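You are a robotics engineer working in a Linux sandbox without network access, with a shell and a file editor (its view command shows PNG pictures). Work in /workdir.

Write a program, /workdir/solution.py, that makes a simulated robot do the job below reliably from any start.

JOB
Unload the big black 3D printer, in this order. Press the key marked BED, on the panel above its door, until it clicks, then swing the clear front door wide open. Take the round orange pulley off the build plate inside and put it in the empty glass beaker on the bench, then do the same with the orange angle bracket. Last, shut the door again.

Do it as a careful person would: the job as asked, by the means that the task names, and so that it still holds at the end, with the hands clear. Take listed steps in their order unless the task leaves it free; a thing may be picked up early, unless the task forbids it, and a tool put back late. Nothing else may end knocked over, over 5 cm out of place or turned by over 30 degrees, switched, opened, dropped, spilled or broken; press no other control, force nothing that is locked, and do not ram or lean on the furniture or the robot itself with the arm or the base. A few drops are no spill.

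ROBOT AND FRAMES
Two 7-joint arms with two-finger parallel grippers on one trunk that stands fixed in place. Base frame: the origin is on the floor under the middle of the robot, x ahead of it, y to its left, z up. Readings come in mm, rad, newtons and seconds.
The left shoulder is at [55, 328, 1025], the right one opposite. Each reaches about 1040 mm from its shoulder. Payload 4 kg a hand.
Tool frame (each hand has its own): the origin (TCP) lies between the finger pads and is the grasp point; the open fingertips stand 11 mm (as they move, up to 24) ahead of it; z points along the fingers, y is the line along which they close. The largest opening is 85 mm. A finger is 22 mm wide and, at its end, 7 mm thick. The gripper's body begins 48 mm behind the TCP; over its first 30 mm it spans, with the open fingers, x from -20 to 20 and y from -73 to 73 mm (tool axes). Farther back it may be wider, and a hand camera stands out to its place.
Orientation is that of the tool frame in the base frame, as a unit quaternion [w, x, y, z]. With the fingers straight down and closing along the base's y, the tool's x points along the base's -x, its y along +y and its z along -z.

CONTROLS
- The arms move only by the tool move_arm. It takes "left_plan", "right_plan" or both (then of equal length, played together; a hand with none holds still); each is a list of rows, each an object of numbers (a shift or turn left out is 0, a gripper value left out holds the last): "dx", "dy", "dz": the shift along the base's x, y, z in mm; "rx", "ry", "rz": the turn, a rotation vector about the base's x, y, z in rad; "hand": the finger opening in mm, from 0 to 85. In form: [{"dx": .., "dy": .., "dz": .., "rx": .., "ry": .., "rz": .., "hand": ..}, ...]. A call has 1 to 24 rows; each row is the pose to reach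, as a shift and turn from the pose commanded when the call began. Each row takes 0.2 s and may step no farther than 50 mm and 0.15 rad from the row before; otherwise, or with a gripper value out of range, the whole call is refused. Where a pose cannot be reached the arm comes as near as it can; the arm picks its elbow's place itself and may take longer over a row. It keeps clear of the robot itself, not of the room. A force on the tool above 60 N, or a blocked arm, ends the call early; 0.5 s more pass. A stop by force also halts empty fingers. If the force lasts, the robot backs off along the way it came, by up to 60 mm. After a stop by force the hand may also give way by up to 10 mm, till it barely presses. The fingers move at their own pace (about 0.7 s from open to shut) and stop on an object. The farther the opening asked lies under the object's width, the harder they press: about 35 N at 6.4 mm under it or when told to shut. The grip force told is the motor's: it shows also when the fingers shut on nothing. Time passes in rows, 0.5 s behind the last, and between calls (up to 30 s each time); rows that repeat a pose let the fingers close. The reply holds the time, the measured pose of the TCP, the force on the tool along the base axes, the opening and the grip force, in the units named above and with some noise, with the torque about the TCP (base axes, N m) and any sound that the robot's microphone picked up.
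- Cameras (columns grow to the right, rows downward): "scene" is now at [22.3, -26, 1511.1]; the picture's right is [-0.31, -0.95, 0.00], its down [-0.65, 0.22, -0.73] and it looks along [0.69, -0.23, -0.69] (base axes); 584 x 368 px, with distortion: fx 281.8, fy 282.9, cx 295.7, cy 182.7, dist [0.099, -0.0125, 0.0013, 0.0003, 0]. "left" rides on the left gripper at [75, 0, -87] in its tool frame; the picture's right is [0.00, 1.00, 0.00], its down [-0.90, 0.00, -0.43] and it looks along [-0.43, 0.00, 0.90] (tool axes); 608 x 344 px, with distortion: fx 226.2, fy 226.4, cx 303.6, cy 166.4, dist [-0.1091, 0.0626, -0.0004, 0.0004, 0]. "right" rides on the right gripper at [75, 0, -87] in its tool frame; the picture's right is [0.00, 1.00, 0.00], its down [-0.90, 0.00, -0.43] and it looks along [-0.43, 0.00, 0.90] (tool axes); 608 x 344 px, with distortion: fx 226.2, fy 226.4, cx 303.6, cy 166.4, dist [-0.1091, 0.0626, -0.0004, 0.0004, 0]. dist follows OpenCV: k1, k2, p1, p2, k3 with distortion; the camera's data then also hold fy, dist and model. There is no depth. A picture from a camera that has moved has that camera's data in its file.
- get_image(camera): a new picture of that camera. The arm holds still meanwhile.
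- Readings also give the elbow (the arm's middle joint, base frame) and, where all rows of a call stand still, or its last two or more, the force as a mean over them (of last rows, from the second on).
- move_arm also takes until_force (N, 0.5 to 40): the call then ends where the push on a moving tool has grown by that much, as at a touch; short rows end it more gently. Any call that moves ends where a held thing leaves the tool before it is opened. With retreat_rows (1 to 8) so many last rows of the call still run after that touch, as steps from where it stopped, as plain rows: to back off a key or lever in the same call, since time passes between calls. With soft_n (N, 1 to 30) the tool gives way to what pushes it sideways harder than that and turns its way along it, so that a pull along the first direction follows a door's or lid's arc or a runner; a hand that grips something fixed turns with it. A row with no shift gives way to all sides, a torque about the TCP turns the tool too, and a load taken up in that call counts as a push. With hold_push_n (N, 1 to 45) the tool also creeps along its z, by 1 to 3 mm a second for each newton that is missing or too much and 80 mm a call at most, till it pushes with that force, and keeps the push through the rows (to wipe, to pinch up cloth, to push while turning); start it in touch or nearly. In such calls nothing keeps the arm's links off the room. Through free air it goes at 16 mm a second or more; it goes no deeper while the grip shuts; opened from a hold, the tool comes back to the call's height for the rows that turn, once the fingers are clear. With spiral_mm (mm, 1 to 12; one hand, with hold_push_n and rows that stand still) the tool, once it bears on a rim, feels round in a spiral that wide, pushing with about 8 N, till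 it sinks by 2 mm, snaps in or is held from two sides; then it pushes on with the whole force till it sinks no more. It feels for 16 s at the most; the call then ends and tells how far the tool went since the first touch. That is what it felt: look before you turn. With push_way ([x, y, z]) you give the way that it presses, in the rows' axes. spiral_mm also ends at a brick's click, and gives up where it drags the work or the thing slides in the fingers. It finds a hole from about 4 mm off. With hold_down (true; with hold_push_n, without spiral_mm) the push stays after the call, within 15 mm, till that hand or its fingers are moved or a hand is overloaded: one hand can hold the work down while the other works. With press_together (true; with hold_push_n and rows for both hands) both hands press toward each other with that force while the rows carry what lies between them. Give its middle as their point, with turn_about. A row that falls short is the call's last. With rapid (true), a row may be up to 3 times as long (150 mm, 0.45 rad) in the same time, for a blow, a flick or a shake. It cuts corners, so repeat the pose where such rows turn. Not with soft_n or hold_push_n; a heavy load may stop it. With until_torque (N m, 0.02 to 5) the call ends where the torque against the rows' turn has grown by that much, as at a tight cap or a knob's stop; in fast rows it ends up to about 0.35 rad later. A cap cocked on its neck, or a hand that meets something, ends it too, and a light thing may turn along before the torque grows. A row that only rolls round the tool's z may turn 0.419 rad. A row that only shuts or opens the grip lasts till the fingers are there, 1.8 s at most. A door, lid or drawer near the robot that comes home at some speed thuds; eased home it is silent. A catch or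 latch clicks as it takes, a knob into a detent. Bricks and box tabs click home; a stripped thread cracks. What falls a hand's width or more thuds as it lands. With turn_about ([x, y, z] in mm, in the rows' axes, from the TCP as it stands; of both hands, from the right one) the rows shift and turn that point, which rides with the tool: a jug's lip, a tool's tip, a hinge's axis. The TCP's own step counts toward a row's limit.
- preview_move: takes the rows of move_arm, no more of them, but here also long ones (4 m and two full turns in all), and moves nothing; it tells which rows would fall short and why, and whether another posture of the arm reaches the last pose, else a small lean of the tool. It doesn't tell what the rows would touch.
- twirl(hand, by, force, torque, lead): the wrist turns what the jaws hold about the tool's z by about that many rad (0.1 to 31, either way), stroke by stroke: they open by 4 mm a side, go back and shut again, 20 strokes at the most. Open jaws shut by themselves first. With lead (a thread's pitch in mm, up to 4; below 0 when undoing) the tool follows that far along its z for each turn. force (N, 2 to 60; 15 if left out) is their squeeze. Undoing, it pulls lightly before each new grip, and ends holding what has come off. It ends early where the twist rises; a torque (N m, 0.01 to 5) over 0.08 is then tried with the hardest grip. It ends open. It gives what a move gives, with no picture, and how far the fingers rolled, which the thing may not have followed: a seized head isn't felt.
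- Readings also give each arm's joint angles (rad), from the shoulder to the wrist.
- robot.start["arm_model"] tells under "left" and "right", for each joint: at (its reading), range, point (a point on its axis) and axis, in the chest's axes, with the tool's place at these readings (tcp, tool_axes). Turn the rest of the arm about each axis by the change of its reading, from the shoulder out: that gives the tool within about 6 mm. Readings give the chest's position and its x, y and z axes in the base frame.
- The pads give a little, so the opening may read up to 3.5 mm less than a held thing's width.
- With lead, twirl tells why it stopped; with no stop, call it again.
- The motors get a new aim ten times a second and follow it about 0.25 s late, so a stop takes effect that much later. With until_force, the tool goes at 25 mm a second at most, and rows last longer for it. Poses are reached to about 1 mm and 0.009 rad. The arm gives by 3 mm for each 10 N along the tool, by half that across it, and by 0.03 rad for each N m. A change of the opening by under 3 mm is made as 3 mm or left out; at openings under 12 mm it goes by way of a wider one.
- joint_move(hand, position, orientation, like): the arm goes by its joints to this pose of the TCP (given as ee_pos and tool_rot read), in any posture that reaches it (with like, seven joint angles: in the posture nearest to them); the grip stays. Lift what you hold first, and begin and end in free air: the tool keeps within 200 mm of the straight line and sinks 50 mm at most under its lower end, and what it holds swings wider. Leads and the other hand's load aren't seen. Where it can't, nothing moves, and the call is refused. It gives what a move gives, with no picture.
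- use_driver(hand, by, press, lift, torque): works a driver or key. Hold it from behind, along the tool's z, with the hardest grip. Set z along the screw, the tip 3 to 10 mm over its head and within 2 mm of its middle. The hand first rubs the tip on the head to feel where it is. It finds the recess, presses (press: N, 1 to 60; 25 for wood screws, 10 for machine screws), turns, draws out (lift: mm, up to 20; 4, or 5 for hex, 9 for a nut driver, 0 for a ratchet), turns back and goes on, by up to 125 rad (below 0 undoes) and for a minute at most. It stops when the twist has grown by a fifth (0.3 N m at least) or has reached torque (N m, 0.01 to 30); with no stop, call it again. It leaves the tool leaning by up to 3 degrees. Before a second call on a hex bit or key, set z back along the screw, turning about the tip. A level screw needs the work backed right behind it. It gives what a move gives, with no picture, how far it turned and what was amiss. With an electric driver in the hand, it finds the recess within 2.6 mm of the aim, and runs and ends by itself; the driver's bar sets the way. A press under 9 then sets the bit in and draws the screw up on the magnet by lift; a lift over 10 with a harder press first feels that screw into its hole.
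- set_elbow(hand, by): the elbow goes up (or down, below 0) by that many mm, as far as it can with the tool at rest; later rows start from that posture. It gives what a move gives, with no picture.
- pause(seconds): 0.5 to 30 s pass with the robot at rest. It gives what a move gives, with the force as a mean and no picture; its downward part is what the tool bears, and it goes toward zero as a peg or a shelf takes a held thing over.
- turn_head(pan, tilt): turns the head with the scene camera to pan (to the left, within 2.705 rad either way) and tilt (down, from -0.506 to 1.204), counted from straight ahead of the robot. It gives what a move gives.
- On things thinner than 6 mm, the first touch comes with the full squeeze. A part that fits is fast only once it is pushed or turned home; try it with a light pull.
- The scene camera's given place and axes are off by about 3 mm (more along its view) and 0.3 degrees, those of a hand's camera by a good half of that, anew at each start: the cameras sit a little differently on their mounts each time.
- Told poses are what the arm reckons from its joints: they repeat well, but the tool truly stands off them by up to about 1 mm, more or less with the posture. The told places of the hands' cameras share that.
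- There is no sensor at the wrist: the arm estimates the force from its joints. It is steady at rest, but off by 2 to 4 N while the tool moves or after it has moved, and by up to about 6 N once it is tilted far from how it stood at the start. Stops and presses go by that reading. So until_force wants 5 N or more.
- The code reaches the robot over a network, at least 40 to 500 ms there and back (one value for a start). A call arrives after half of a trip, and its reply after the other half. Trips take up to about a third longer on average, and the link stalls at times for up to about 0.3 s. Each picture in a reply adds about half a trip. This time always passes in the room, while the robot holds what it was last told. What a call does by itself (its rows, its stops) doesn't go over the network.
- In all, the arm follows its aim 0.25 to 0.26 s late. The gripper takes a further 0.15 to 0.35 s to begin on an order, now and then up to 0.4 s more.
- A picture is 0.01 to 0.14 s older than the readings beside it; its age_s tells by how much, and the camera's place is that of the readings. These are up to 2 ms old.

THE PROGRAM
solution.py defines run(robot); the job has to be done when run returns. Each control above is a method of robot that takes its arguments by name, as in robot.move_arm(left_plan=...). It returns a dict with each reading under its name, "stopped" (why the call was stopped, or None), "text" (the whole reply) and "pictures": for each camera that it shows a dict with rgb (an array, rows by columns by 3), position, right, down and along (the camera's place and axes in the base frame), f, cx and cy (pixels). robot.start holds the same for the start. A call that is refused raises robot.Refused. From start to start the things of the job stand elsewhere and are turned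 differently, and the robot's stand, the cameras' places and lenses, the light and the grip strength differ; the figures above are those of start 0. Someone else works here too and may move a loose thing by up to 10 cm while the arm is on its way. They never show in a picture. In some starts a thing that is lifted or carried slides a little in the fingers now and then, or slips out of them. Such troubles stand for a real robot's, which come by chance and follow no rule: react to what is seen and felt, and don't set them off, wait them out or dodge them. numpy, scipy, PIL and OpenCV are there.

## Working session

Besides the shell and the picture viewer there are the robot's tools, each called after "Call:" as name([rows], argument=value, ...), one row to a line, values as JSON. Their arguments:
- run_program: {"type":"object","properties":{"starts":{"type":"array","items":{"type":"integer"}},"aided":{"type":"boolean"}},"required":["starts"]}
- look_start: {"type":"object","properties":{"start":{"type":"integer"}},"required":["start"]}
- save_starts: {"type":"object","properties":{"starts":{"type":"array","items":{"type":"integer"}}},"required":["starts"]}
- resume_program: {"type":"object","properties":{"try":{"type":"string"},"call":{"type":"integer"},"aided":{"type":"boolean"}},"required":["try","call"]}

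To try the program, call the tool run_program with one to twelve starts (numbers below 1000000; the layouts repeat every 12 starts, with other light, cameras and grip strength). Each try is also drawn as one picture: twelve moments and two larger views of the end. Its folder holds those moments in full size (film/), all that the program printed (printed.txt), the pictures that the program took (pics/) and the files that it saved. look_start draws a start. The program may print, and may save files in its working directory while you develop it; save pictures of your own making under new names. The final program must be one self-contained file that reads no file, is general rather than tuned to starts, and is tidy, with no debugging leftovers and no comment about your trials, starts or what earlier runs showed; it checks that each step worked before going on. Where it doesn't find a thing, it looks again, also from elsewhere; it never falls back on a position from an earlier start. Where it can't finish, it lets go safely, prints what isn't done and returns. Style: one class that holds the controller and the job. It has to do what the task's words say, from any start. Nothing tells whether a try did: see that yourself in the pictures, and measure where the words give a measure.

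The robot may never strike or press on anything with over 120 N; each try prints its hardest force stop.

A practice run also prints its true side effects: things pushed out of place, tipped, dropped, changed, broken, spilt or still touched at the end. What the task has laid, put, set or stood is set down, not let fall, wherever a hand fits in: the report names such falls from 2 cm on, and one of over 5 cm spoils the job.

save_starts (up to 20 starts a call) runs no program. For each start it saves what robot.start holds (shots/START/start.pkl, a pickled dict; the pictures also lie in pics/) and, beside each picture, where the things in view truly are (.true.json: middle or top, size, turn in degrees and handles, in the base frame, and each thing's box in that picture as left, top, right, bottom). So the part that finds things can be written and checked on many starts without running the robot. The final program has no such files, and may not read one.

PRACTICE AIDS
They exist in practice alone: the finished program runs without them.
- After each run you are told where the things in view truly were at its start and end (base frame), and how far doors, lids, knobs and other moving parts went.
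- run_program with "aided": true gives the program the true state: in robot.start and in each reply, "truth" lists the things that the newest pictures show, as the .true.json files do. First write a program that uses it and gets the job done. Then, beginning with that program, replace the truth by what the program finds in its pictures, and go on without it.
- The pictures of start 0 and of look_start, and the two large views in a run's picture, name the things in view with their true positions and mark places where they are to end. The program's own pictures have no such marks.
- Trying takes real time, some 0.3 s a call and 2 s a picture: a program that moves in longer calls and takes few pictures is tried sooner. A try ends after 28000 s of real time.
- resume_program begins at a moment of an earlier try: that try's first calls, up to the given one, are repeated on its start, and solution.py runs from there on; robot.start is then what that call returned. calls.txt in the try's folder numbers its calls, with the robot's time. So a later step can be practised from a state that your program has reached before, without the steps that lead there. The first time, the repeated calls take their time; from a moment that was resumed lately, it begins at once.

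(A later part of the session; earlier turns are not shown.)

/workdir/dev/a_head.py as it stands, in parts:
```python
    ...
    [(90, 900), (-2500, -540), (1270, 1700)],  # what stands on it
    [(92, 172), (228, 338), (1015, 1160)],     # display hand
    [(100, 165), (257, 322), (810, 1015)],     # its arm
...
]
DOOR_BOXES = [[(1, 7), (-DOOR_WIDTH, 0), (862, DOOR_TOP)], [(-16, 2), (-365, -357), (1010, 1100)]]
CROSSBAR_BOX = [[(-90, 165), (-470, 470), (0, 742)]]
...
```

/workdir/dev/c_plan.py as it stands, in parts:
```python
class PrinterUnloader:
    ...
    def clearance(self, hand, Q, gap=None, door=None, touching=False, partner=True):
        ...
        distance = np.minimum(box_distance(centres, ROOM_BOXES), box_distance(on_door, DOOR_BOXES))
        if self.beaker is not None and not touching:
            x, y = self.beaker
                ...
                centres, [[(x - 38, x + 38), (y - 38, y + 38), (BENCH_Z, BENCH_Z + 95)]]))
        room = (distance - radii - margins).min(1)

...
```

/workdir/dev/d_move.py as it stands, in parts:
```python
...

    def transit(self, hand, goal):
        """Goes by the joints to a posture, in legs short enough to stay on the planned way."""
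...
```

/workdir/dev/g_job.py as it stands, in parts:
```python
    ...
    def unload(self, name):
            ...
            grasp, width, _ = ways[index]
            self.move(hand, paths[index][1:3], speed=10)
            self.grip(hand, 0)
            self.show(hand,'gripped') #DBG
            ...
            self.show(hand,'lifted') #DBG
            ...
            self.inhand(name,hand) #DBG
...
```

```bash
cd /workdir/dev; python - <<'E'
s=open('a_head.py').read()
s=s.replace('''    [(92, 172), (228''','''    [(-540, 60), (-1550, -880), (0, 720)],     # tool chest
    [(-320, -40), (-1250, -900), (0, 1220)],   # model on it
    [(92, 172), (228''')
s=s.replace('''DOOR_BOXES =''','''BESIDE_PRINTER_BOX = [[(12, 400), (42, 360), (810, 908)]]
DOOR_BOXES =''')
open('a_head.py','w').write(s)
s=open('c_plan.py').read()
a=s.index("        if self.beaker is not None and not touching:"); b=s.index("        room = (distance")
s=s[:a]+"        if not touching:\n            distance = np.minimum(distance, box_distance(centres, BESIDE_PRINTER_BOX))\n"+s[b:]
open('c_plan.py','w').write(s)
s=open('d_move.py').read()
a=s.index("    def transit(")
s=s[:a]+'''    def split_leg(self, hand, a, b):
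        """Postures from a to b, so close together that the tool goes nearly straight from each to the next."""
        T = self.chain(hand, [a, (a + b) / 2, b])[2]
        straight = blend(T[0], T[2], 0.5)
        swerve = np.linalg.norm(rotation_between(T[1], straight))
        if (np.abs(b - a).max() < 1.0 and np.linalg.norm(T[1, :3, 3] - straight[:3, 3]) < 30
                and (self.load[hand] is None or swerve < 0.02)):
            return [b]
        return self.split_leg(hand, a, (a + b) / 2) + self.split_leg(hand, (a + b) / 2, b)

    def transit(self, hand, goal):
        """Goes by the joints to a posture. Tells whether it got there."""
        for _ in range(3):
            route = self.plan_transit(hand, goal)
            if route is None:
                self.log('   no route',hand,goal) #DBG
                return False
            try:
                for q in [q for a, b in zip(route, route[1:]) for q in self.split_leg(hand, a, b)]:
                    stopped = self.hop(hand, q)
                    if stopped or self.heard or np.abs(self.joints(hand)-q).max()>0.2: self.log('   HOP',hand,q,self.joints(hand)-q,stopped,self.heard) #DBG
                    if stopped:
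                        raise Trouble(f"the {hand} arm was stopped on its way: {stopped}")
                return True
            except self.robot.Refused as e:
                self.log('   REFUSED',e,self.joints(hand),q) #DBG
                continue
        return False
'''
open('d_move.py','w').write(s)
s=open('g_job.py').read()
s=s.replace("print(","self.log(")
s=s.replace('''            self.move(hand, paths[index][1:3], speed=10)
''','''            for k in (1,2):
                self.move(hand, paths[index][k:k+1], speed=10); self.inhand(name,hand)
''')
open('g_job.py','w').write(s)
open('x_dbg.py','w').write('''    def log(self,*a):
        print(f"[{self.state['time']}]",*a,file=LOG,flush=True)
    def show(self,hand,tag=''):
        T=self.tool(hand); s=self.state
        self.log(f"{tag} {hand} P{T[:3,3].round(1)} F{self.force(hand).round(1)} gap {self.gap(hand)} gf {s[hand+'_grip_force']} stop {str(s['stopped'])[:70]}")
    def truth(self,cam='scene'):
        r=self.call('get_image',camera=cam); o={}
        for t in r.get('truth',[]): o[t['name']]=t
        return o
    def tell(self,cam='scene'):
        o=self.truth(cam)
        self.log('   truth',{n[-8:]:(apply(self.to_room,t['centre']).round(0).tolist(),t.get('now',t.get('tilt'))) for n,t in o.items() if n in('printer door','printed pulley','printed bracket','lab beaker','build plate')})
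        return o
    def inhand(self,name,hand):
        t=self.truth(hand).get('printed '+name)
        self.log('   in hand',t and apply(np.linalg.inv(self.tool(hand))@self.to_room,t['centre']),t and t['tilt'],self.gap(hand),t and apply(self.to_room,t['centre']))
LAY={0:((531,-207),0),1:((731,143),0),2:((681,93),0),3:((631,143),0),4:((631,143),0),5:((681,93),0),6:((522,158),45),7:((581,93),0),8:((631,143),0),9:((486,264),45),10:((486,194),45),11:((416,264),45)}
np.set_printoptions(precision=2,suppress=True,linewidth=170)
LOG=open('log.txt','w')
''')
s=open('v_aided.py').read().replace("print(","self.log(")
open('v_aided.py','w').write(s)
E
cat > mock.py <<'E'
import pickle,time,types,sys
exec(''.join(open(f).read() for f in('a_head.py','b_parts.py','c_plan.py','d_move.py','g_job.py','x_dbg.py')))
B={0:(102,150),1:(114,141),2:(98,139),3:(121,157),4:(110,150),5:(105,145),6:(106,141),7:(93,140),8:(110,150),9:(122,151),10:(112,144),11:(117,139)}
class Mock(PrinterUnloader):
    def __init__(s,lay,seed=0,quiet=False):
        super().__init__(types.SimpleNamespace(start=pickle.load(open(f'../shots/{lay}/start.pkl','rb')),Refused=KeyError)); s.lay=lay; s.rng=np.random.default_rng(seed); s.n=0; s.quiet=quiet; s.state['stopped']=None
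        s.true={'pulley':shift(139,-143,914),'bracket':shift(139,-233,914)}; s.b=np.array(B[lay],float); s.held=None
    def log(s,*a):
        if not s.quiet: print(*a)
    def show(s,*a): pass
    def tell(s,*a): pass
    def inhand(s,*a): pass
    def setq(s,h,q):
        s.state[h+'_joint angles']=q; T=s.to_base@s.chain(h,q)[2][0]; s.state[h+'_ee_pos']=T[:3,3]; s.state[h+'_tool_rot']=np.roll(Rotation.from_matrix(T[:3,:3]).as_quat(),1)
    def hop(s,h,q):
        s.n+=1; s.setq(h,q); s.aimed[h]=s.to_base@s.tool(h)
    def move(s,h,poses,gap=None,**o):
        s.heard='click'
        if o.get('until_force') and s.door==0: return 'touch'
        for g in poses:
            a=s.tool(h)
            for T in line(a,g,int(np.linalg.norm(a[:3,3]-g[:3,3])/15)+1):
                q,ok=s.solve(h,T,s.joints(h),10); s.setq(h,q[0])
                if not ok[0]: print('  !! unreachable')
        s.aimed[h]=s.to_base@s.tool(h)
        if gap is not None: s.state[h+'_finger_gap']=max(gap,8)
    def find_printer(s): s.set_printer(*LAY[s.lay][0],LAY[s.lay][1])
    def refine_printer(s,h): pass
    def find_beaker(s,c=0): s.beaker=s.b
    def find_part(s,n,c=0): return s.true[n]
if __name__=='__main__':
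    for lay in map(int,sys.argv[1:]):
        t=time.time(); u=Mock(lay); print('== layout',lay)
        try: u.work()
        except Trouble as e: print('TROUBLE',e)
        print(u.n,'hops',round(time.time()-t),'s')
E
sed -i 's/^            part = self.find_part(name, hand)$/            pass/; s/in_hand = np.linalg.inv(self.tool(hand)) @ part/in_hand = np.linalg.inv(grasp) @ part/' g_job.py; (python mock.py 0 11 9 > /tmp/a.txt & python mock.py 1 7 6 > /tmp/b.txt; wait); cat /tmp/a.txt /tmp/b.txt
```

```text
== layout 0
   HOP right [-1.88 -0.02 -1.73  1.74  0.11  1.47 -2.31] [0. 0. 0. 0. 0. 0. 0.] None click
   HOP right [-1.88  0.27 -2.05  1.91  0.52  1.32 -1.93] [0. 0. 0. 0. 0. 0. 0.] None click
   HOP right [-1.88  0.55 -2.36  2.09  0.93  1.17 -1.55] [0. 0. 0. 0. 0. 0. 0.] None click
   HOP right [-1.88  0.83 -2.68  2.26  1.35  1.01 -1.17] [0. 0. 0. 0. 0. 0. 0.] None click
[('right', 0, 25), ('right', 25, 70), ('left', 70, 110.0)]
   HOP right [-1.86  0.65 -2.26  2.15  0.88  0.96 -1.4 ] [0. 0. 0. 0. 0. 0. 0.] None click
   HOP right [-1.83  0.48 -1.85  2.03  0.41  0.91 -1.63] [0. 0. 0. 0. 0. 0. 0.] None click
   HOP right [-1.8   0.3  -1.44  1.92 -0.05  0.86 -1.86] [0. 0. 0. 0. 0. 0. 0.] None click
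   HOP right [-1.77  0.12 -1.02  1.81 -0.52  0.81 -2.09] [0. 0. 0. 0. 0. 0. 0.] None click
  door right handle 8 0.0 25
   HOP right [-1.31 -0.19 -0.35  1.68 -0.57  1.51 -1.75] [0. 0. 0. 0. 0. 0. 0.] None click
   HOP right [-0.75  0.19 -0.3   1.17 -0.26  1.79 -1.61] [0. 0. 0. 0. 0. 0. 0.] None click
  door right edge 33 25.0 70
   HOP right [-0.63 -0.17  0.29  1.57 -0.09  1.66 -2.08] [0. 0. 0. 0. 0. 0. 0.] None click
   HOP right [-0.42  0.08  0.94  1.51  0.19  1.64 -1.77] [0. 0. 0. 0. 0. 0. 0.] None click
TROUBLE the left arm finds no free way
14 hops 6 s
== layout 11
   HOP right [ 0.9   0.34  1.05  1.75  0.37  1.36 -2.53] [0. 0. 0. 0. 0. 0. 0.] None click
   HOP right [ 0.66  0.33  0.61  1.82  0.72  1.22 -2.5 ] [0. 0. 0. 0. 0. 0. 0.] None click
   HOP right [ 0.42  0.32  0.17  1.88  1.08  1.08 -2.47] [0. 0. 0. 0. 0. 0. 0.] None click
   HOP right [ 0.17  0.31 -0.27  1.94  1.44  0.94 -2.43] [0. 0. 0. 0. 0. 0. 0.] None click
   HOP right [-0.07  0.3  -0.71  2.01  1.79  0.8  -2.4 ] [0. 0. 0. 0. 0. 0. 0.] None click
   HOP right [-0.31  0.29 -1.15  2.07  2.15  0.65 -2.37] [0. 0. 0. 0. 0. 0. 0.] None click
   HOP right [-0.56  0.28 -1.59  2.14  2.5   0.51 -2.33] [0. 0. 0. 0. 0. 0. 0.] None click
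[('left', 0, 25), ('left', 25, 110.0)]
   HOP right [-0.64  0.24 -1.37  2.06  2.25  0.64 -2.31] [0. 0. 0. 0. 0. 0. 0.] None click
   HOP right [-0.72  0.21 -1.16  1.97  1.96  0.78 -2.25] [0. 0. 0. 0. 0. 0. 0.] None click
   HOP right [-0.79  0.19 -0.95  1.89  1.68  0.93 -2.18] [0. 0. 0. 0. 0. 0. 0.] None click
   HOP right [-0.87  0.17 -0.74  1.81  1.39  1.08 -2.11] [0. 0. 0. 0. 0. 0. 0.] None click
   HOP right [-0.95  0.14 -0.53  1.73  1.1   1.22 -2.05] [0. 0. 0. 0. 0. 0. 0.] None click
   HOP right [-1.02  0.12 -0.32  1.65  0.82  1.37 -1.98] [0. 0. 0. 0. 0. 0. 0.] None click
   HOP right [-1.18  0.07  0.1   1.49  0.24  1.66 -1.85] [0. 0. 0. 0. 0. 0. 0.] None click
   HOP left [-0.48  0.12  0.41  1.31  0.36  1.67 -1.89] [0. 0. 0. 0. 0. 0. 0.] None click
   HOP left [-0.03  0.16  0.43  1.13  0.49  1.68 -1.96] [0. 0. 0. 0. 0. 0. 0.] None click
   HOP left [ 0.42  0.21  0.46  0.94  0.63  1.7  -2.02] [0. 0. 0. 0. 0. 0. 0.] None click
   HOP left [ 0.86  0.26  0.48  0.76  0.76  1.71 -2.08] [0. 0. 0. 0. 0. 0. 0.] None click
   HOP left [ 1.17  0.35  0.38  0.67  0.62  1.71 -2.3 ] [0. 0. 0. 0. 0. 0. 0.] None click
   HOP left [ 1.14  1.1   0.35  0.69  0.97  1.65 -1.78] [0. 0. 0. 0. 0. 0. 0.] None click
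  door left handle 2 0.0 25
   HOP left [ 1.12  0.68 -0.09  1.02  0.82  1.52 -2.3 ] [0. 0. 0. 0. 0. 0. 0.] None click
   HOP left [ 0.71  0.59 -0.47  0.62  0.51  1.63 -2.48] [0. 0. 0. 0. 0. 0. 0.] None click
   HOP left [ 0.29  0.66 -0.9   0.59  0.42  1.71 -2.77] [0. 0. 0. 0. 0. 0. 0.] None click
  door left edge 20 25.0 110.0
  carrier pulley left 0.46 -1.73 (-30, 80, 0) [14.5  8.8]
   HOP left [-0.19  0.57 -1.9   1.62 -0.11  1.58 -2.23] [0. 0. 0. 0. 0. 0. 0.] None click
   HOP left [-0.02  0.49 -1.66  1.6   0.02  1.51 -2.3 ] [0. 0. 0. 0. 0. 0. 0.] None click
   HOP left [ 0.04  0.47 -1.56  1.6   0.09  1.48 -2.32] [0. 0. 0. 0. 0. 0. 0.] None click
   HOP left [ 0.36  0.52 -0.84  1.71  0.64  1.33 -2.31] [0. 0. 0. 0. 0. 0. 0.] None click
   HOP left [ 0.68  0.58 -0.12  1.82  1.18  1.18 -2.31] [0. 0. 0. 0. 0. 0. 0.] None click
   HOP left [ 0.65  0.61 -0.62  1.82  1.16  1.1  -2.17] [0. 0. 0. 0. 0. 0. 0.] None click
   HOP left [ 0.48  0.61 -0.82  1.86  1.09  0.95 -1.94] [0. 0. 0. 0. 0. 0. 0.] None click
   HOP left [ 0.31  0.61 -1.02  1.9   1.02  0.8  -1.72] [0. 0. 0. 0. 0. 0. 0.] None click
   HOP left [ 0.15  0.6  -1.22  1.94  0.95  0.65 -1.49] [0. 0. 0. 0. 0. 0. 0.] None click
   HOP left [-0.02  0.6  -1.41  1.98  0.88  0.51 -1.27] [0. 0. 0. 0. 0. 0. 0.] None click
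   HOP left [-0.19  0.6  -1.61  2.02  0.81  0.36 -1.04] [0. 0. 0. 0. 0. 0. 0.] None click
   HOP left [-0.36  0.6  -1.81  2.06  0.75  0.21 -0.82] [0. 0. 0. 0. 0. 0. 0.] None click
   HOP left [-0.53  0.59 -2.01  2.1   0.68  0.06 -0.59] [0. 0. 0. 0. 0. 0. 0.] None click
   HOP left [-0.69  0.59 -2.2   2.15  0.61 -0.09 -0.37] [0. 0. 0. 0. 0. 0. 0.] None click
   HOP left [-0.87  0.66 -2.25  2.11  0.4  -0.05 -0.55] [0. 0. 0. 0. 0. 0. 0.] None click
   HOP left [-1.04  0.73 -2.29  2.08  0.2  -0.02 -0.73] [0. 0. 0. 0. 0. 0. 0.] None click
   HOP left [-1.21  0.8  -2.33  2.05 -0.    0.02 -0.91] [0. 0. 0. 0. 0. 0. 0.] None click
   HOP left [-1.39  0.86 -2.37  2.02 -0.21  0.05 -1.09] [0. 0. 0. 0. 0. 0. 0.] None click
   HOP left [-1.58  0.97 -2.4   1.95 -0.41  0.2  -1.28] [0. 0. 0. 0. 0. 0. 0.] None click
   HOP left [-1.78  1.09 -2.42  1.89 -0.62  0.34 -1.47] [0. 0. 0. 0. 0. 0. 0.] None click
   HOP left [-1.82  1.18 -2.34  1.86 -0.8   0.51 -1.51] [0. 0. 0. 0. 0. 0. 0.] None click
   HOP left [-1.86  1.28 -2.26  1.83 -0.98  0.67 -1.55] [0. 0. 0. 0. 0. 0. 0.] None click
   HOP left [-1.9   1.38 -2.18  1.8  -1.17  0.84 -1.6 ] [0. 0. 0. 0. 0. 0. 0.] None click
   HOP left [-1.94  1.48 -2.11  1.77 -1.35  1.   -1.64] [0. 0. 0. 0. 0. 0. 0.] None click
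   HOP left [-1.86  1.41 -2.09  1.8  -1.1   1.07 -1.57] [0. 0. 0. 0. 0. 0. 0.] None click
   HOP left [-1.78  1.34 -2.08  1.82 -0.84  1.13 -1.51] [0. 0. 0. 0. 0. 0. 0.] None click
   HOP left [-1.71  1.27 -2.06  1.85 -0.59  1.19 -1.44] [0. 0. 0. 0. 0. 0. 0.] None click
   HOP left [-1.63  1.21 -2.04  1.87 -0.34  1.26 -1.37] [0. 0. 0. 0. 0. 0. 0.] None click
   HOP left [-1.47  1.07 -2.01  1.93  0.17  1.38 -1.24] [0. 0. 0. 0. 0. 0. 0.] None click
   HOP left [-1.32  0.93 -1.98  1.98  0.67  1.51 -1.1 ] [0. 0. 0. 0. 0. 0. 0.] None click
   HOP left [-1.29  0.98 -1.91  2.01  1.05  1.5  -1.09] [0. 0. 0. 0. 0. 0. 0.] None click
   place (-30, 80, 0) [14.5  8.8]
  heard click
TROUBLE no arm reaches both the bracket and the beaker
58 hops 14 s
== layout 9
   HOP right [ 1.47  0.32  1.76  1.73 -0.07  1.11 -2.15] [0. 0. 0. 0. 0. 0. 0.] None click
   HOP right [ 1.55  0.28  1.59  1.84  0.21  0.56 -1.71] [0. 0. 0. 0. 0. 0. 0.] None click
   HOP right [ 1.62  0.24  1.42  1.95  0.48  0.02 -1.26] [0. 0. 0. 0. 0. 0. 0.] None click
   HOP right [ 1.7   0.2   1.24  2.06  0.76 -0.53 -0.81] [0. 0. 0. 0. 0. 0. 0.] None click
[('right', 0, 55), ('right', 55, 110.0)]
   HOP right [ 1.28  0.27  0.85  1.98  0.24 -0.53 -0.57] [0. 0. 0. 0. 0. 0. 0.] None click
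   HOP right [ 0.85  0.33  0.46  1.9  -0.27 -0.53 -0.32] [0. 0. 0. 0. 0. 0. 0.] None click
   HOP right [ 0.28  0.65 -0.24  1.62 -0.99 -0.7  -0.32] [0. 0. 0. 0. 0. 0. 0.] None click
   HOP right [-0.07  0.78 -0.86  1.52 -1.5  -0.73 -0.31] [0. 0. 0. 0. 0. 0. 0.] None click
   HOP right [-0.41  0.91 -1.49  1.42 -2.01 -0.75 -0.3 ] [0. 0. 0. 0. 0. 0. 0.] None click
  door right handle 7 0.0 55
   HOP right [ 0.18  0.35 -1.35  1.56 -2.27 -1.6  -1.15] [0. 0. 0. 0. 0. 0. 0.] None click
   HOP right [ 0.08  0.52 -1.46  1.14 -2.44 -1.78 -0.25] [0. 0. 0. 0. 0. 0. 0.] None click
   HOP right [ 0.08  0.53 -1.43  1.08 -2.45 -1.78 -0.18] [0. 0. 0. 0. 0. 0. 0.] None click
   HOP right [ 0.08  0.55 -1.43  1.02 -2.45 -1.76 -0.09] [0. 0. 0. 0. 0. 0. 0.] None click
   HOP right [ 0.07  0.62 -1.45  0.93 -2.48 -1.74  0.16] [0. 0. 0. 0. 0. 0. 0.] None click
   HOP right [ 0.06  0.65 -1.47  0.9  -2.49 -1.73  0.26] [0. 0. 0. 0. 0. 0. 0.] None click
  door right edge 33 55.0 110.0
  carrier pulley left 0.59 -1.62 (0, 70, 150) [6.  8.8]
  carrier pulley right 0.51 -0.57 (-30, 20, 0) [5.1 9.2]
   HOP right [ 0.81  0.58 -1.53  0.68 -2.14 -1.49 -1.28] [0. 0. 0. 0. 0. 0. 0.] None click
   HOP right [ 0.8   0.41 -1.71  0.65 -1.82 -1.2  -1.27] [0. 0. 0. 0. 0. 0. 0.] None click
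   HOP right [ 0.93  0.31 -1.82  0.65 -1.46 -0.93 -1.18] [0. 0. 0. 0. 0. 0. 0.] None click
   HOP right [ 1.    0.28 -1.93  0.77 -1.25 -0.63 -1.16] [0. 0. 0. 0. 0. 0. 0.] None click
   HOP right [ 1.07  0.25 -2.03  0.89 -1.03 -0.33 -1.14] [0. 0. 0. 0. 0. 0. 0.] None click
   HOP right [ 1.14  0.22 -2.14  1.01 -0.82 -0.04 -1.12] [0. 0. 0. 0. 0. 0. 0.] None click
   HOP right [ 1.21  0.19 -2.25  1.13 -0.6   0.26 -1.11] [0. 0. 0. 0. 0. 0. 0.] None click
   HOP right [ 1.28  0.16 -2.35  1.26 -0.39  0.56 -1.09] [0. 0. 0. 0. 0. 0. 0.] None click
   HOP right [ 1.35  0.13 -2.46  1.38 -0.17  0.85 -1.07] [0. 0. 0. 0. 0. 0. 0.] None click
   HOP right [ 1.42  0.1  -2.57  1.5   0.04  1.15 -1.05] [0. 0. 0. 0. 0. 0. 0.] None click
   HOP right [ 1.49  0.07 -2.67  1.62  0.26  1.45 -1.03] [0. 0. 0. 0. 0. 0. 0.] None click
   HOP left [ 1.93 -0.46 -1.1   1.55 -0.93  1.31  1.31] [0. 0. 0. 0. 0. 0. 0.] None click
   HOP left [ 1.76 -0.53 -1.11  1.48 -1.25  0.94  1.15] [0. 0. 0. 0. 0. 0. 0.] None click
   HOP left [ 1.58 -0.6  -1.11  1.41 -1.56  0.58  0.99] [0. 0. 0. 0. 0. 0. 0.] None click
   HOP left [ 1.41 -0.67 -1.11  1.34 -1.88  0.22  0.83] [0. 0. 0. 0. 0. 0. 0.] None click
   HOP left [ 1.18 -0.96 -0.93  1.4  -2.01 -0.    0.88] [0. 0. 0. 0. 0. 0. 0.] None click
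   HOP left [ 1.04 -0.82 -0.75  1.34 -1.91 -0.1   0.88] [0. 0. 0. 0. 0. 0. 0.] None click
   HOP left [ 0.89 -0.67 -0.56  1.29 -1.82 -0.19  0.87] [0. 0. 0. 0. 0. 0. 0.] None click
   HOP left [ 0.75 -0.52 -0.38  1.23 -1.72 -0.29  0.87] [0. 0. 0. 0. 0. 0. 0.] None click
   HOP left [ 0.61 -0.38 -0.2   1.17 -1.63 -0.39  0.86] [0. 0. 0. 0. 0. 0. 0.] None click
   HOP left [ 0.67 -0.14 -0.18  1.28 -1.68 -0.47  0.91] [0. 0. 0. 0. 0. 0. 0.] None click
   HOP left [ 0.73  0.09 -0.17  1.39 -1.73 -0.55  0.96] [0. 0. 0. 0. 0. 0. 0.] None click
   HOP left [ 0.79  0.32 -0.16  1.5  -1.78 -0.63  1.01] [0. 0. 0. 0. 0. 0. 0.] None click
   HOP left [ 0.85  0.55 -0.14  1.61 -1.83 -0.71  1.06] [0. 0. 0. 0. 0. 0. 0.] None click
   HOP left [ 0.68  0.66  0.02  1.63 -2.   -1.09  0.99] [0. 0. 0. 0. 0. 0. 0.] None click
   HOP left [ 0.89  0.58  0.11  1.8  -1.8  -0.81  1.03] [0. 0. 0. 0. 0. 0. 0.] None click
   HOP left [ 0.92  0.55  0.18  1.81 -1.55 -0.63  1.12] [0. 0. 0. 0. 0. 0. 0.] None click
   HOP left [ 0.94  0.53  0.25  1.82 -1.29 -0.44  1.21] [0. 0. 0. 0. 0. 0. 0.] None click
   HOP left [ 1.09  0.39  0.44  1.83 -0.9  -0.1   1.33] [0. 0. 0. 0. 0. 0. 0.] None click
   HOP left [ 1.23  0.26  0.63  1.84 -0.51  0.24  1.44] [0. 0. 0. 0. 0. 0. 0.] None click
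   HOP left [ 1.15 -0.3   0.69  1.93 -0.39  0.62  1.88] [0. 0. 0. 0. 0. 0. 0.] None click
   HOP left [ 1.11 -0.59  0.73  1.98 -0.32  0.81  2.1 ] [0. 0. 0. 0. 0. 0. 0.] None click
   HOP left [ 1.07 -0.87  0.76  2.03 -0.26  1.    2.32] [0. 0. 0. 0. 0. 0. 0.] None click
   HOP left [ 1.08 -0.73  0.95  2.16 -0.07  1.15  2.27] [0. 0. 0. 0. 0. 0. 0.] None click
   HOP left [ 0.96 -0.22  1.08  2.1  -0.14  0.91  2.28] [0. 0. 0. 0. 0. 0. 0.] None click
   HOP left [ 0.84  0.3   1.22  2.05 -0.2   0.68  2.29] [0. 0. 0. 0. 0. 0. 0.] None click
   place (0, 70, 150) [6.  8.8]
  heard click
  carrier bracket left 0.67 -1.81 (0, 50, 60) [60.7  4.1]
   HOP left [ 0.91 -0.29  1.05  2.07 -0.29  0.98  2.02] [0. 0. 0. 0. 0. 0. 0.] None click
   HOP left [ 0.12 -0.51  1.24  2.16 -0.36  1.21  2.22] [0. 0. 0. 0. 0. 0. 0.] None click
   HOP left [-0.07 -0.52  1.3   1.99 -0.5   1.05  2.04] [0. 0. 0. 0. 0. 0. 0.] None click
   HOP left [-0.26 -0.53  1.36  1.82 -0.64  0.89  1.87] [0. 0. 0. 0. 0. 0. 0.] None click
   HOP left [-0.08 -0.45  1.32  1.72 -1.07  0.79  1.73] [0. 0. 0. 0. 0. 0. 0.] None click
   HOP left [ 0.31 -0.43  1.31  1.64 -1.37  0.58  1.55] [0. 0. 0. 0. 0. 0. 0.] None click
   HOP left [ 0.7  -0.4   1.29  1.56 -1.67  0.36  1.37] [0. 0. 0. 0. 0. 0. 0.] None click
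   HOP left [ 1.09 -0.38  1.28  1.48 -1.98  0.15  1.19] [0. 0. 0. 0. 0. 0. 0.] None click
   HOP left [ 1.48 -0.36  1.27  1.4  -2.28 -0.07  1.01] [0. 0. 0. 0. 0. 0. 0.] None click
   HOP left [ 1.73 -0.17  1.03  1.55 -2.18 -0.29  1.17] [0. 0. 0. 0. 0. 0. 0.] None click
   HOP left [ 1.21  0.21  0.37  1.62 -2.08 -0.87  1.15] [0. 0. 0. 0. 0. 0. 0.] None click
   HOP left [ 0.69  0.59 -0.29  1.7  -1.98 -1.45  1.13] [0. 0. 0. 0. 0. 0. 0.] None click
   HOP left [ 0.64  0.78 -0.13  1.36 -2.   -1.27  1.1 ] [0. 0. 0. 0. 0. 0. 0.] None click
   HOP left [ 0.71  0.66 -0.39  1.37 -2.06 -1.29  1.31] [0. 0. 0. 0. 0. 0. 0.] None click
   HOP left [ 0.32  0.54 -0.85  1.45 -1.54 -1.03  1.12] [0. 0. 0. 0. 0. 0. 0.] None click
   HOP left [ 0.13  0.48 -1.08  1.49 -1.28 -0.9   1.02] [0. 0. 0. 0. 0. 0. 0.] None click
   HOP left [-0.06  0.43 -1.31  1.54 -1.02 -0.77  0.92] [0. 0. 0. 0. 0. 0. 0.] None click
   HOP left [-0.54  0.04 -1.2   1.6  -1.13 -0.48  0.92] [0. 0. 0. 0. 0. 0. 0.] None click
   HOP left [-1.01 -0.35 -1.08  1.67 -1.24 -0.19  0.92] [0. 0. 0. 0. 0. 0. 0.] None click
   HOP left [-0.93 -0.39 -0.86  1.72 -1.1  -0.06  0.89] [0. 0. 0. 0. 0. 0. 0.] None click
   HOP left [-0.85 -0.43 -0.64  1.76 -0.96  0.08  0.86] [0. 0. 0. 0. 0. 0. 0.] None click
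   HOP left [-0.77 -0.47 -0.41  1.81 -0.82  0.21  0.83] [0. 0. 0. 0. 0. 0. 0.] None click
   HOP left [-0.69 -0.51 -0.19  1.85 -0.68  0.34  0.8 ] [0. 0. 0. 0. 0. 0. 0.] None click
   HOP left [-0.61 -0.55  0.03  1.9  -0.54  0.48  0.77] [0. 0. 0. 0. 0. 0. 0.] None click
   HOP left [-0.54 -0.59  0.26  1.94 -0.4   0.61  0.75] [0. 0. 0. 0. 0. 0. 0.] None click
   HOP left [-0.38 -0.67  0.71  2.03 -0.12  0.88  0.69] [0. 0. 0. 0. 0. 0. 0.] None click
   HOP left [-0.54 -0.56  0.49  2.   -0.16  1.06  0.9 ] [0. 0. 0. 0. 0. 0. 0.] None click
   HOP left [-0.71 -0.46  0.28  1.97 -0.21  1.23  1.11] [0. 0. 0. 0. 0. 0. 0.] None click
   HOP left [-0.73 -0.38 -0.    2.01 -0.08  1.18  0.68] [0. 0. 0. 0. 0. 0. 0.] None click
   HOP left [-0.75 -0.29 -0.29  2.04  0.06  1.13  0.24] [0. 0. 0. 0. 0. 0. 0.] None click
   HOP left [-0.76 -0.21 -0.58  2.08  0.19  1.07 -0.19] [0. 0. 0. 0. 0. 0. 0.] None click
   HOP left [-0.78 -0.12 -0.87  2.12  0.33  1.02 -0.62] [0. 0. 0. 0. 0. 0. 0.] None click
   HOP left [-0.86 -0.03 -1.05  2.18  0.66  0.99 -0.83] [0. 0. 0. 0. 0. 0. 0.] None click
   HOP left [-0.94  0.06 -1.23  2.24  0.99  0.95 -1.04] [0. 0. 0. 0. 0. 0. 0.] None click
   HOP left [-1.12  0.29 -1.4   2.23  1.27  0.91 -0.83] [0. 0. 0. 0. 0. 0. 0.] None click
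   place (0, 50, 60) [60.7  4.1]
  heard click
   no route left [-2.14  0.01 -0.48  1.55  0.27  1.56 -1.49]
   HOP left [-0.99  0.1  -1.23  2.24  1.02  0.84 -0.8 ] [0. 0. 0. 0. 0. 0. 0.] None click
   HOP left [-0.48 -0.28 -0.58  2.19  0.26  0.98 -0.88] [0. 0. 0. 0. 0. 0. 0.] None click
   HOP left [-0.72 -0.23 -0.37  1.99  0.29  1.22 -1.44] [0. 0. 0. 0. 0. 0. 0.] None click
   HOP left [-0.95 -0.18 -0.16  1.8   0.31  1.46 -2.01] [0. 0. 0. 0. 0. 0. 0.] None click
   HOP left [-1.51  0.08 -0.26  1.48  0.27  1.67 -1.88] [0. 0. 0. 0. 0. 0. 0.] None click
< truncated lines 185-274 >
.... 0. 0. 0. 0. 0.] None click
   HOP left [ 0.58 -0.    0.4   1.23 -2.25 -1.53 -1.94] [0. 0. 0. 0. 0. 0. 0.] None click
   HOP left [ 0.46 -0.35  0.76  1.39 -2.47 -1.62 -2.12] [0. 0. 0. 0. 0. 0. 0.] None click
   HOP left [ 0.35 -0.7   1.13  1.54 -2.69 -1.71 -2.29] [0. 0. 0. 0. 0. 0. 0.] None click
67 hops 16 s
== layout 7
   HOP right [ 1.47 -0.16  1.19  1.68 -0.11  1.14  2.79] [0. 0. 0. 0. 0. 0. 0.] None click
   HOP right [ 1.52 -0.2   1.09  1.75 -0.34  0.72  2.56] [0. 0. 0. 0. 0. 0. 0.] None click
   HOP right [ 1.58 -0.23  0.99  1.81 -0.58  0.3   2.33] [0. 0. 0. 0. 0. 0. 0.] None click
   HOP right [ 1.64 -0.26  0.88  1.87 -0.82 -0.12  2.1 ] [0. 0. 0. 0. 0. 0. 0.] None click
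   HOP right [ 1.6  -0.15  0.66  1.91 -1.33 -0.58  1.75] [0. 0. 0. 0. 0. 0. 0.] None click
   HOP right [ 1.57 -0.03  0.45  1.94 -1.85 -1.04  1.4 ] [0. 0. 0. 0. 0. 0. 0.] None click
[('left', 0, 55), ('left', 55, 110.0)]
   HOP right [ 1.62 -0.17  0.36  1.84 -1.69 -0.9   1.38] [0. 0. 0. 0. 0. 0. 0.] None click
   HOP right [ 1.65 -0.3   0.27  1.74 -1.53 -0.77  1.36] [0. 0. 0. 0. 0. 0. 0.] None click
   HOP right [ 1.69 -0.44  0.17  1.63 -1.37 -0.63  1.34] [0. 0. 0. 0. 0. 0. 0.] None click
   HOP right [ 1.73 -0.58  0.08  1.53 -1.21 -0.49  1.33] [0. 0. 0. 0. 0. 0. 0.] None click
   HOP right [ 1.79 -0.54 -0.07  1.54 -1.12 -0.23  1.33] [0. 0. 0. 0. 0. 0. 0.] None click
   HOP right [ 1.85 -0.51 -0.22  1.55 -1.04  0.03  1.33] [0. 0. 0. 0. 0. 0. 0.] None click
   HOP right [ 1.92 -0.47 -0.37  1.57 -0.95  0.29  1.34] [0. 0. 0. 0. 0. 0. 0.] None click
   HOP right [ 1.98 -0.44 -0.52  1.58 -0.87  0.55  1.34] [0. 0. 0. 0. 0. 0. 0.] None click
   HOP right [ 2.04 -0.4  -0.67  1.59 -0.78  0.81  1.34] [0. 0. 0. 0. 0. 0. 0.] None click
   HOP right [ 2.1  -0.37 -0.81  1.6  -0.7   1.08  1.35] [0. 0. 0. 0. 0. 0. 0.] None click
   HOP right [ 2.16 -0.33 -0.96  1.61 -0.61  1.34  1.35] [0. 0. 0. 0. 0. 0. 0.] None click
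   HOP right [ 2.23 -0.3  -1.11  1.62 -0.53  1.6   1.36] [0. 0. 0. 0. 0. 0. 0.] None click
   HOP left [-1.62  0.21 -0.85  1.39  0.14  1.33 -1.94] [0. 0. 0. 0. 0. 0. 0.] None click
   HOP left [-1.27  0.29 -0.89  1.31 -0.05  0.96 -1.93] [0. 0. 0. 0. 0. 0. 0.] None click
   HOP left [-0.92  0.37 -0.93  1.23 -0.24  0.59 -1.92] [0. 0. 0. 0. 0. 0. 0.] None click
   HOP left [-0.58  0.45 -0.98  1.15 -0.42  0.23 -1.9 ] [0. 0. 0. 0. 0. 0. 0.] None click
   HOP left [-0.23  0.54 -1.02  1.07 -0.61 -0.14 -1.89] [0. 0. 0. 0. 0. 0. 0.] None click
   HOP left [ 0.12  0.62 -1.07  1.   -0.8  -0.5  -1.87] [0. 0. 0. 0. 0. 0. 0.] None click
   HOP left [ 0.46  0.7  -1.11  0.92 -0.99 -0.87 -1.86] [0. 0. 0. 0. 0. 0. 0.] None click
   HOP left [ 0.81  0.78 -1.15  0.84 -1.18 -1.23 -1.85] [0. 0. 0. 0. 0. 0. 0.] None click
   HOP left [ 0.81  0.79 -1.16  0.83 -1.2  -1.22 -1.86] [0. 0. 0. 0. 0. 0. 0.] None click
   HOP left [ 0.92  0.92 -1.    0.72 -1.46 -1.41 -1.63] [0. 0. 0. 0. 0. 0. 0.] None click
   HOP left [ 1.    0.98 -0.85  0.66 -1.6  -1.57 -1.43] [0. 0. 0. 0. 0. 0. 0.] None click
  door left handle 7 0.0 55
   HOP left [-0.43  0.13 -1.99  2.24 -1.67 -1.07 -1.63] [0. 0. 0. 0. 0. 0. 0.] None click
   HOP left [-0.4  -0.18 -1.79  2.26 -1.52 -1.26 -1.81] [0. 0. 0. 0. 0. 0. 0.] None click
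   HOP left [-0.09 -0.16 -1.37  2.11 -1.29 -0.53 -1.71] [0. 0. 0. 0. 0. 0. 0.] None click
   HOP left [-0.16 -0.26 -1.29  2.06 -1.16  0.26 -2.09] [0. 0. 0. 0. 0. 0. 0.] None click
   HOP left [-0.31 -0.44 -1.06  2.   -0.92  0.75 -2.41] [0. 0. 0. 0. 0. 0. 0.] None click
   HOP left [-0.42 -0.51 -1.03  1.98 -0.82  0.85 -2.51] [0. 0. 0. 0. 0. 0. 0.] None click
  door left handle 8 55.0 110.0
  carrier pulley left 0.42 -1.98 (0, 70, 0) [12.4  8.8]
   HOP left [ 0.17 -0.11  0.14  1.44 -0.07  1.67 -0.56] [0. 0. 0. 0. 0. 0. 0.] None click
   HOP left [ 0.61  0.07 -0.    1.28 -0.03  1.47 -0.3 ] [0. 0. 0. 0. 0. 0. 0.] None click
   HOP left [ 1.06  0.42  0.4   1.45 -0.32  1.11 -0.24] [0. 0. 0. 0. 0. 0. 0.] None click
   HOP left [ 1.5   0.78  0.79  1.62 -0.61  0.75 -0.18] [0. 0. 0. 0. 0. 0. 0.] None click
   HOP left [ 1.49  0.94  1.16  1.64 -0.54  0.26 -0.43] [0. 0. 0. 0. 0. 0. 0.] None click
   HOP left [ 1.44  0.72  0.85  1.56 -0.66  0.38 -0.64] [0. 0. 0. 0. 0. 0. 0.] None click
   HOP left [ 1.48  0.56  0.83  1.44 -0.9   0.54 -0.58] [0. 0. 0. 0. 0. 0. 0.] None click
   HOP left [ 1.52  0.39  0.8   1.32 -1.14  0.7  -0.52] [0. 0. 0. 0. 0. 0. 0.] None click
   HOP left [ 1.55  0.23  0.78  1.2  -1.38  0.86 -0.46] [0. 0. 0. 0. 0. 0. 0.] None click
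   HOP left [ 1.59  0.06  0.76  1.08 -1.62  1.02 -0.4 ] [0. 0. 0. 0. 0. 0. 0.] None click
   HOP left [ 1.28  0.04  0.73  1.18 -1.49  0.99 -0.35] [0. 0. 0. 0. 0. 0. 0.] None click
   HOP left [ 0.96  0.01  0.7   1.29 -1.36  0.96 -0.3 ] [0. 0. 0. 0. 0. 0. 0.] None click
   HOP left [ 0.65 -0.02  0.67  1.4  -1.22  0.92 -0.24] [0. 0. 0. 0. 0. 0. 0.] None click
   HOP left [ 0.33 -0.05  0.63  1.51 -1.09  0.89 -0.19] [0. 0. 0. 0. 0. 0. 0.] None click
   HOP left [ 0.33  0.11  0.54  1.48 -0.85  0.88 -0.17] [0. 0. 0. 0. 0. 0. 0.] None click
   HOP left [ 0.33  0.26  0.44  1.46 -0.6   0.86 -0.14] [0. 0. 0. 0. 0. 0. 0.] None click
   HOP left [ 0.34  0.42  0.35  1.43 -0.36  0.85 -0.11] [0. 0. 0. 0. 0. 0. 0.] None click
   HOP left [ 0.34  0.57  0.25  1.4  -0.11  0.84 -0.09] [0. 0. 0. 0. 0. 0. 0.] None click
   place (0, 70, 0) [12.4  8.8]
  heard click
  carrier bracket left 0.49 -2.99 (-30, 40, 60) [54.6  5.8]
   HOP left [ 0.51  0.26  0.51  1.44 -0.25  0.89  0.09] [0. 0. 0. 0. 0. 0. 0.] None click
   HOP left [ 1.08 -0.11  0.75  1.33  0.18  0.96  0.06] [0. 0. 0. 0. 0. 0. 0.] None click
   HOP left [ 1.15 -0.07  0.67  1.22  0.21  0.93  0.12] [0. 0. 0. 0. 0. 0. 0.] None click
   HOP left [ 1.22  0.16  0.46  1.24  0.15  0.82 -0.08] [0. 0. 0. 0. 0. 0. 0.] None click
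   HOP left [ 1.3   0.38  0.25  1.25  0.09  0.72 -0.27] [0. 0. 0. 0. 0. 0. 0.] None click
   HOP left [ 1.42  0.77  0.75  1.36 -0.05  0.59 -0.72] [0. 0. 0. 0. 0. 0. 0.] None click
   HOP left [ 1.5   0.94  1.05  1.46 -0.06  0.41 -0.94] [0. 0. 0. 0. 0. 0. 0.] None click
   HOP left [ 1.5   0.73  0.82  1.54  0.25  0.49 -0.93] [0. 0. 0. 0. 0. 0. 0.] None click
   HOP left [ 1.5   0.51  0.59  1.61  0.57  0.56 -0.92] [0. 0. 0. 0. 0. 0. 0.] None click
   HOP left [ 1.63 -0.22  0.68  1.9   1.12  0.6  -0.68] [0. 0. 0. 0. 0. 0. 0.] None click
   HOP left [ 1.75 -0.95  0.76  2.18  1.68  0.63 -0.44] [0. 0. 0. 0. 0. 0. 0.] None click
   HOP left [ 1.86 -1.08  0.89  2.16  1.76  0.72 -0.27] [0. 0. 0. 0. 0. 0. 0.] None click
   HOP left [ 1.97 -1.21  1.01  2.14  1.85  0.8  -0.11] [0. 0. 0. 0. 0. 0. 0.] None click
   HOP left [ 2.08 -1.34  1.13  2.12  1.93  0.89  0.06] [0. 0. 0. 0. 0. 0. 0.] None click
   HOP left [ 2.18 -1.46  1.26  2.1   2.02  0.98  0.23] [0. 0. 0. 0. 0. 0. 0.] None click
   place (-30, 30, 60) [45.   7.9]
  heard click
   HOP left [ 2.18 -1.45  1.24  2.1   1.99  0.98  0.21] [0. 0. 0. 0. 0. 0. 0.] None click
   HOP left [ 2.06 -1.22  1.03  2.03  1.67  1.09 -0.08] [0. 0. 0. 0. 0. 0. 0.] None click
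   HOP left [ 1.95 -0.99  0.83  1.97  1.35  1.21 -0.37] [0. 0. 0. 0. 0. 0. 0.] None click
   HOP left [ 1.73 -0.53  0.41  1.84  0.71  1.44 -0.95] [0. 0. 0. 0. 0. 0. 0.] None click
  door left edge 30 110.0 55
   HOP left [ 1.36  0.31  0.29  0.93  0.16  1.68 -1.48] [0. 0. 0. 0. 0. 0. 0.] None click
   HOP left [ 1.07  0.38 -0.01  1.02 -0.05  1.33 -1.46] [0. 0. 0. 0. 0. 0. 0.] None click
   HOP left [ 0.69  0.39 -0.55  1.26 -0.38  0.83 -1.34] [0. 0. 0. 0. 0. 0. 0.] None click
   HOP left [ 0.31  0.39 -1.09  1.49 -0.7   0.33 -1.21] [0. 0. 0. 0. 0. 0. 0.] None click
   HOP left [ 0.    0.4  -1.56  1.8  -1.17 -0.19 -1.31] [0. 0. 0. 0. 0. 0. 0.] None click
   HOP left [-0.3   0.4  -2.04  2.11 -1.65 -0.72 -1.41] [0. 0. 0. 0. 0. 0. 0.] None click
   HOP left [-0.36  0.42 -2.08  2.18 -1.78 -0.81 -1.48] [0. 0. 0. 0. 0. 0. 0.] None click
   HOP left [-0.42  0.44 -2.14  2.19 -1.81 -0.87 -1.45] [0. 0. 0. 0. 0. 0. 0.] None click
  door left handle 7 55.0 0
   HOP left [ 0.97  0.88 -0.91  0.68 -1.51 -1.4  -1.36] [0. 0. 0. 0. 0. 0. 0.] None click
   HOP left [ 0.87  0.73 -1.08  0.68 -1.3  -1.17 -1.24] [0. 0. 0. 0. 0. 0. 0.] None click
   HOP left [ 0.78  0.57 -1.25  0.68 -1.1  -0.94 -1.12] [0. 0. 0. 0. 0. 0. 0.] None click
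   HOP left [ 0.68  0.42 -1.41  0.68 -0.9  -0.71 -1.01] [0. 0. 0. 0. 0. 0. 0.] None click
   HOP left [ 0.59  0.27 -1.58  0.68 -0.69 -0.49 -0.89] [0. 0. 0. 0. 0. 0. 0.] None click
   HOP left [ 0.78  0.15 -1.73  0.82 -0.45 -0.21 -0.95] [0. 0. 0. 0. 0. 0. 0.] None click
   HOP left [ 0.88  0.14 -1.83  0.92 -0.36 -0.   -0.96] [0. 0. 0. 0. 0. 0. 0.] None click
   HOP left [ 0.99  0.13 -1.93  1.02 -0.27  0.2  -0.97] [0. 0. 0. 0. 0. 0. 0.] None click
   HOP left [ 1.09  0.12 -2.03  1.12 -0.18  0.41 -0.98] [0. 0. 0. 0. 0. 0. 0.] None click
   HOP left [ 1.2   0.11 -2.14  1.22 -0.09  0.62 -1.  ] [0. 0. 0. 0. 0. 0. 0.] None click
   HOP left [ 1.41  0.09 -2.34  1.42  0.09  1.03 -1.02] [0. 0. 0. 0. 0. 0. 0.] None click
   HOP left [ 1.62  0.07 -2.55  1.62  0.27  1.45 -1.05] [0. 0. 0. 0. 0. 0. 0.] None click
94 hops 19 s
== layout 6
   HOP right [ 2.04 -0.51  1.28  1.76  0.21  1.    1.43] [0. 0. 0. 0. 0. 0. 0.] None click
   HOP right [ 2.06 -0.41  1.38  1.83  0.    0.57  1.  ] [0. 0. 0. 0. 0. 0. 0.] None click
   HOP right [ 2.08 -0.32  1.48  1.91 -0.21  0.15  0.57] [0. 0. 0. 0. 0. 0. 0.] None click
[('right', 0, 70), ('right', 70, 110.0)]
   HOP right [ 2.23 -0.53  1.41  1.71 -0.61 -0.23  0.43] [0. 0. 0. 0. 0. 0. 0.] None click
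   HOP right [ 2.39 -0.74  1.34  1.52 -1.   -0.61  0.27] [0. 0. 0. 0. 0. 0. 0.] None click
   HOP right [ 2.55 -0.95  1.26  1.33 -1.39 -0.99  0.11] [0. 0. 0. 0. 0. 0. 0.] None click
   HOP right [ 2.7  -1.17  1.19  1.14 -1.78 -1.37 -0.05] [0. 0. 0. 0. 0. 0. 0.] None click
  door right handle 8 0.0 70
   HOP right [ 2.53 -0.32  1.08  1.98 -1.96 -1.08 -1.69] [0. 0. 0. 0. 0. 0. 0.] None click
   HOP right [ 2.44 -0.32  1.15  1.83 -1.42 -0.43 -1.17] [0. 0. 0. 0. 0. 0. 0.] None click
   HOP right [ 2.36 -0.31  1.22  1.68 -0.89  0.22 -0.66] [0. 0. 0. 0. 0. 0. 0.] None click
   HOP right [ 2.28 -0.31  1.3   1.52 -0.35  0.88 -0.15] [0. 0. 0. 0. 0. 0. 0.] None click
   HOP right [ 2.19 -0.31  1.37  1.37  0.19  1.53  0.37] [0. 0. 0. 0. 0. 0. 0.] None click
  door right edge 24 70.0 110.0
  carrier pulley left 1.43 -1.71 (-30, 80, 120) [9.6 8.9]
  carrier pulley right 0.4 -1.93 (0, 60, 0) [9.5 8.8]
   HOP right [ 1.92  0.02  0.82  1.37  0.18  1.57 -0.8 ] [0. 0. 0. 0. 0. 0. 0.] None click
   HOP right [ 1.73  0.08  0.81  1.43  0.18  1.43 -0.76] [0. 0. 0. 0. 0. 0. 0.] None click
   HOP right [ 1.37  0.31  0.72  1.51  0.19  0.96 -0.54] [0. 0. 0. 0. 0. 0. 0.] None click
   HOP right [ 1.02  0.54  0.63  1.6   0.21  0.5  -0.32] [0. 0. 0. 0. 0. 0. 0.] None click
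   HOP right [ 0.91  0.64  0.45  1.64  0.07  0.13 -0.19] [0. 0. 0. 0. 0. 0. 0.] None click
   HOP right [ 0.89  0.66  0.29  1.66 -0.09 -0.11 -0.13] [0. 0. 0. 0. 0. 0. 0.] None click
   HOP right [ 0.81  0.55  0.26  1.78 -0.07  0.06 -0.25] [0. 0. 0. 0. 0. 0. 0.] None click
   HOP right [ 0.92  0.04  0.2   1.84  0.08  0.35 -0.24] [0. 0. 0. 0. 0. 0. 0.] None click
   HOP right [ 0.95 -0.04  0.18  1.37 -0.08  0.53 -0.02] [0. 0. 0. 0. 0. 0. 0.] None click
   HOP right [ 0.97 -0.11  0.16  0.9  -0.24  0.7   0.21] [0. 0. 0. 0. 0. 0. 0.] None click
   HOP right [ 1.05  0.26  0.16  0.92 -0.15  0.85  0.26] [0. 0. 0. 0. 0. 0. 0.] None click
   HOP right [ 1.14  0.63  0.17  0.95 -0.06  1.01  0.31] [0. 0. 0. 0. 0. 0. 0.] None click
   HOP right [ 1.18  0.91  0.38  0.85 -0.24  0.9  -0.13] [0. 0. 0. 0. 0. 0. 0.] None click
   place (0, 60, 0) [9.5 8.8]
  heard click
  carrier bracket right 0.52 -2.96 (-30, 20, 90) [44.6  7.3]
   HOP right [ 0.95  0.37 -0.15  1.16 -0.08  0.88 -0.26] [0. 0. 0. 0. 0. 0. 0.] None click
   HOP right [ 0.69  0.31 -0.35  1.11  0.03  0.6  -0.48] [0. 0. 0. 0. 0. 0. 0.] None click
   HOP right [ 0.59  0.04 -0.04  1.05  0.27  0.71 -0.53] [0. 0. 0. 0. 0. 0. 0.] None click
   HOP right [ 0.68  0.26  0.31  1.23  0.16  0.75 -0.4 ] [0. 0. 0. 0. 0. 0. 0.] None click
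   HOP right [ 0.77  0.48  0.67  1.41  0.05  0.8  -0.28] [0. 0. 0. 0. 0. 0. 0.] None click
   HOP right [ 0.4   0.61  0.03  1.51  0.32  0.4  -0.2 ] [0. 0. 0. 0. 0. 0. 0.] None click
   HOP right [ 0.03  0.74 -0.6   1.6   0.6  -0.   -0.12] [0. 0. 0. 0. 0. 0. 0.] None click
   HOP right [-0.24  0.6  -0.65  1.69  0.37  0.21 -0.34] [0. 0. 0. 0. 0. 0. 0.] None click
   HOP right [-0.03  0.59 -0.3   1.47  0.39  0.34 -0.49] [0. 0. 0. 0. 0. 0. 0.] None click
   HOP right [ 0.18  0.59  0.05  1.25  0.4   0.47 -0.63] [0. 0. 0. 0. 0. 0. 0.] None click
   HOP right [ 0.38  0.59  0.4   1.04  0.42  0.6  -0.77] [0. 0. 0. 0. 0. 0. 0.] None click
   HOP right [ 0.59  0.58  0.75  0.82  0.44  0.73 -0.91] [0. 0. 0. 0. 0. 0. 0.] None click
   HOP right [ 1.01  0.62  0.75  0.81  0.32  0.55 -1.08] [0. 0. 0. 0. 0. 0. 0.] None click
   HOP right [ 1.43  0.65  0.75  0.8   0.2   0.36 -1.24] [0. 0. 0. 0. 0. 0. 0.] None click
   HOP right [ 1.53  0.71  0.85  0.79 -0.02  0.6  -1.4 ] [0. 0. 0. 0. 0. 0. 0.] None click
   HOP right [ 1.37  0.87  0.55  0.98 -0.06  0.76 -1.62] [0. 0. 0. 0. 0. 0. 0.] None click
   place (-15, 50, 60) [60.7  4.1]
  heard click
   HOP right [ 1.57  0.2   0.4   1.24  0.16  1.4  -0.93] [0. 0. 0. 0. 0. 0. 0.] None click
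   HOP right [ 1.66  0.04  0.43  1.33  0.21  1.55 -0.78] [0. 0. 0. 0. 0. 0. 0.] None click
  door right edge 24 110.0 70
   HOP right [ 1.53 -0.07  1.    1.41 -0.45  1.08  0.35] [0. 0. 0. 0. 0. 0. 0.] None click
   HOP right [ 1.7  -0.14  1.    1.46 -0.69  0.62 -0.06] [0. 0. 0. 0. 0. 0. 0.] None click
   HOP right [ 1.86 -0.22  0.99  1.5  -0.92  0.17 -0.47] [0. 0. 0. 0. 0. 0. 0.] None click
   HOP right [ 2.03 -0.29  0.99  1.55 -1.15 -0.29 -0.87] [0. 0. 0. 0. 0. 0. 0.] None click
   HOP right [ 2.11 -0.15  1.01  1.57 -1.77 -0.8  -1.39] [0. 0. 0. 0. 0. 0. 0.] None click
   HOP right [ 2.2  -0.    1.03  1.59 -2.4  -1.3  -1.91] [0. 0. 0. 0. 0. 0. 0.] None click
   HOP right [ 2.11 -0.09  0.75  1.94 -2.4  -1.49 -1.95] [0. 0. 0. 0. 0. 0. 0.] None click
  door right handle 8 70.0 0
   HOP right [ 2.5  -0.88  1.32  1.06 -1.74 -0.78 -0.04] [0. 0. 0. 0. 0. 0. 0.] None click
   HOP right [ 2.43 -0.73  1.04  1.21 -1.5  -0.57  0.04] [0. 0. 0. 0. 0. 0. 0.] None click
   HOP right [ 2.35 -0.58  0.76  1.36 -1.26 -0.35  0.13] [0. 0. 0. 0. 0. 0. 0.] None click
   HOP right [ 2.33 -0.59  0.55  1.39 -1.18 -0.1   0.11] [0. 0. 0. 0. 0. 0. 0.] None click
   HOP right [ 2.3  -0.61  0.34  1.42 -1.09  0.15  0.09] [0. 0. 0. 0. 0. 0. 0.] None click
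   HOP right [ 2.27 -0.63  0.12  1.45 -1.01  0.41  0.07] [0. 0. 0. 0. 0. 0. 0.] None click
   HOP right [ 2.24 -0.64 -0.09  1.48 -0.92  0.66  0.05] [0. 0. 0. 0. 0. 0. 0.] None click
   HOP right [ 2.21 -0.66 -0.3   1.51 -0.84  0.91  0.03] [0. 0. 0. 0. 0. 0. 0.] None click
   HOP right [ 2.19 -0.68 -0.51  1.55 -0.76  1.17  0.01] [0. 0. 0. 0. 0. 0. 0.] None click
   HOP right [ 2.13 -0.71 -0.94  1.61 -0.59  1.67 -0.03] [0. 0. 0. 0. 0. 0. 0.] None click
64 hops 15 s
```

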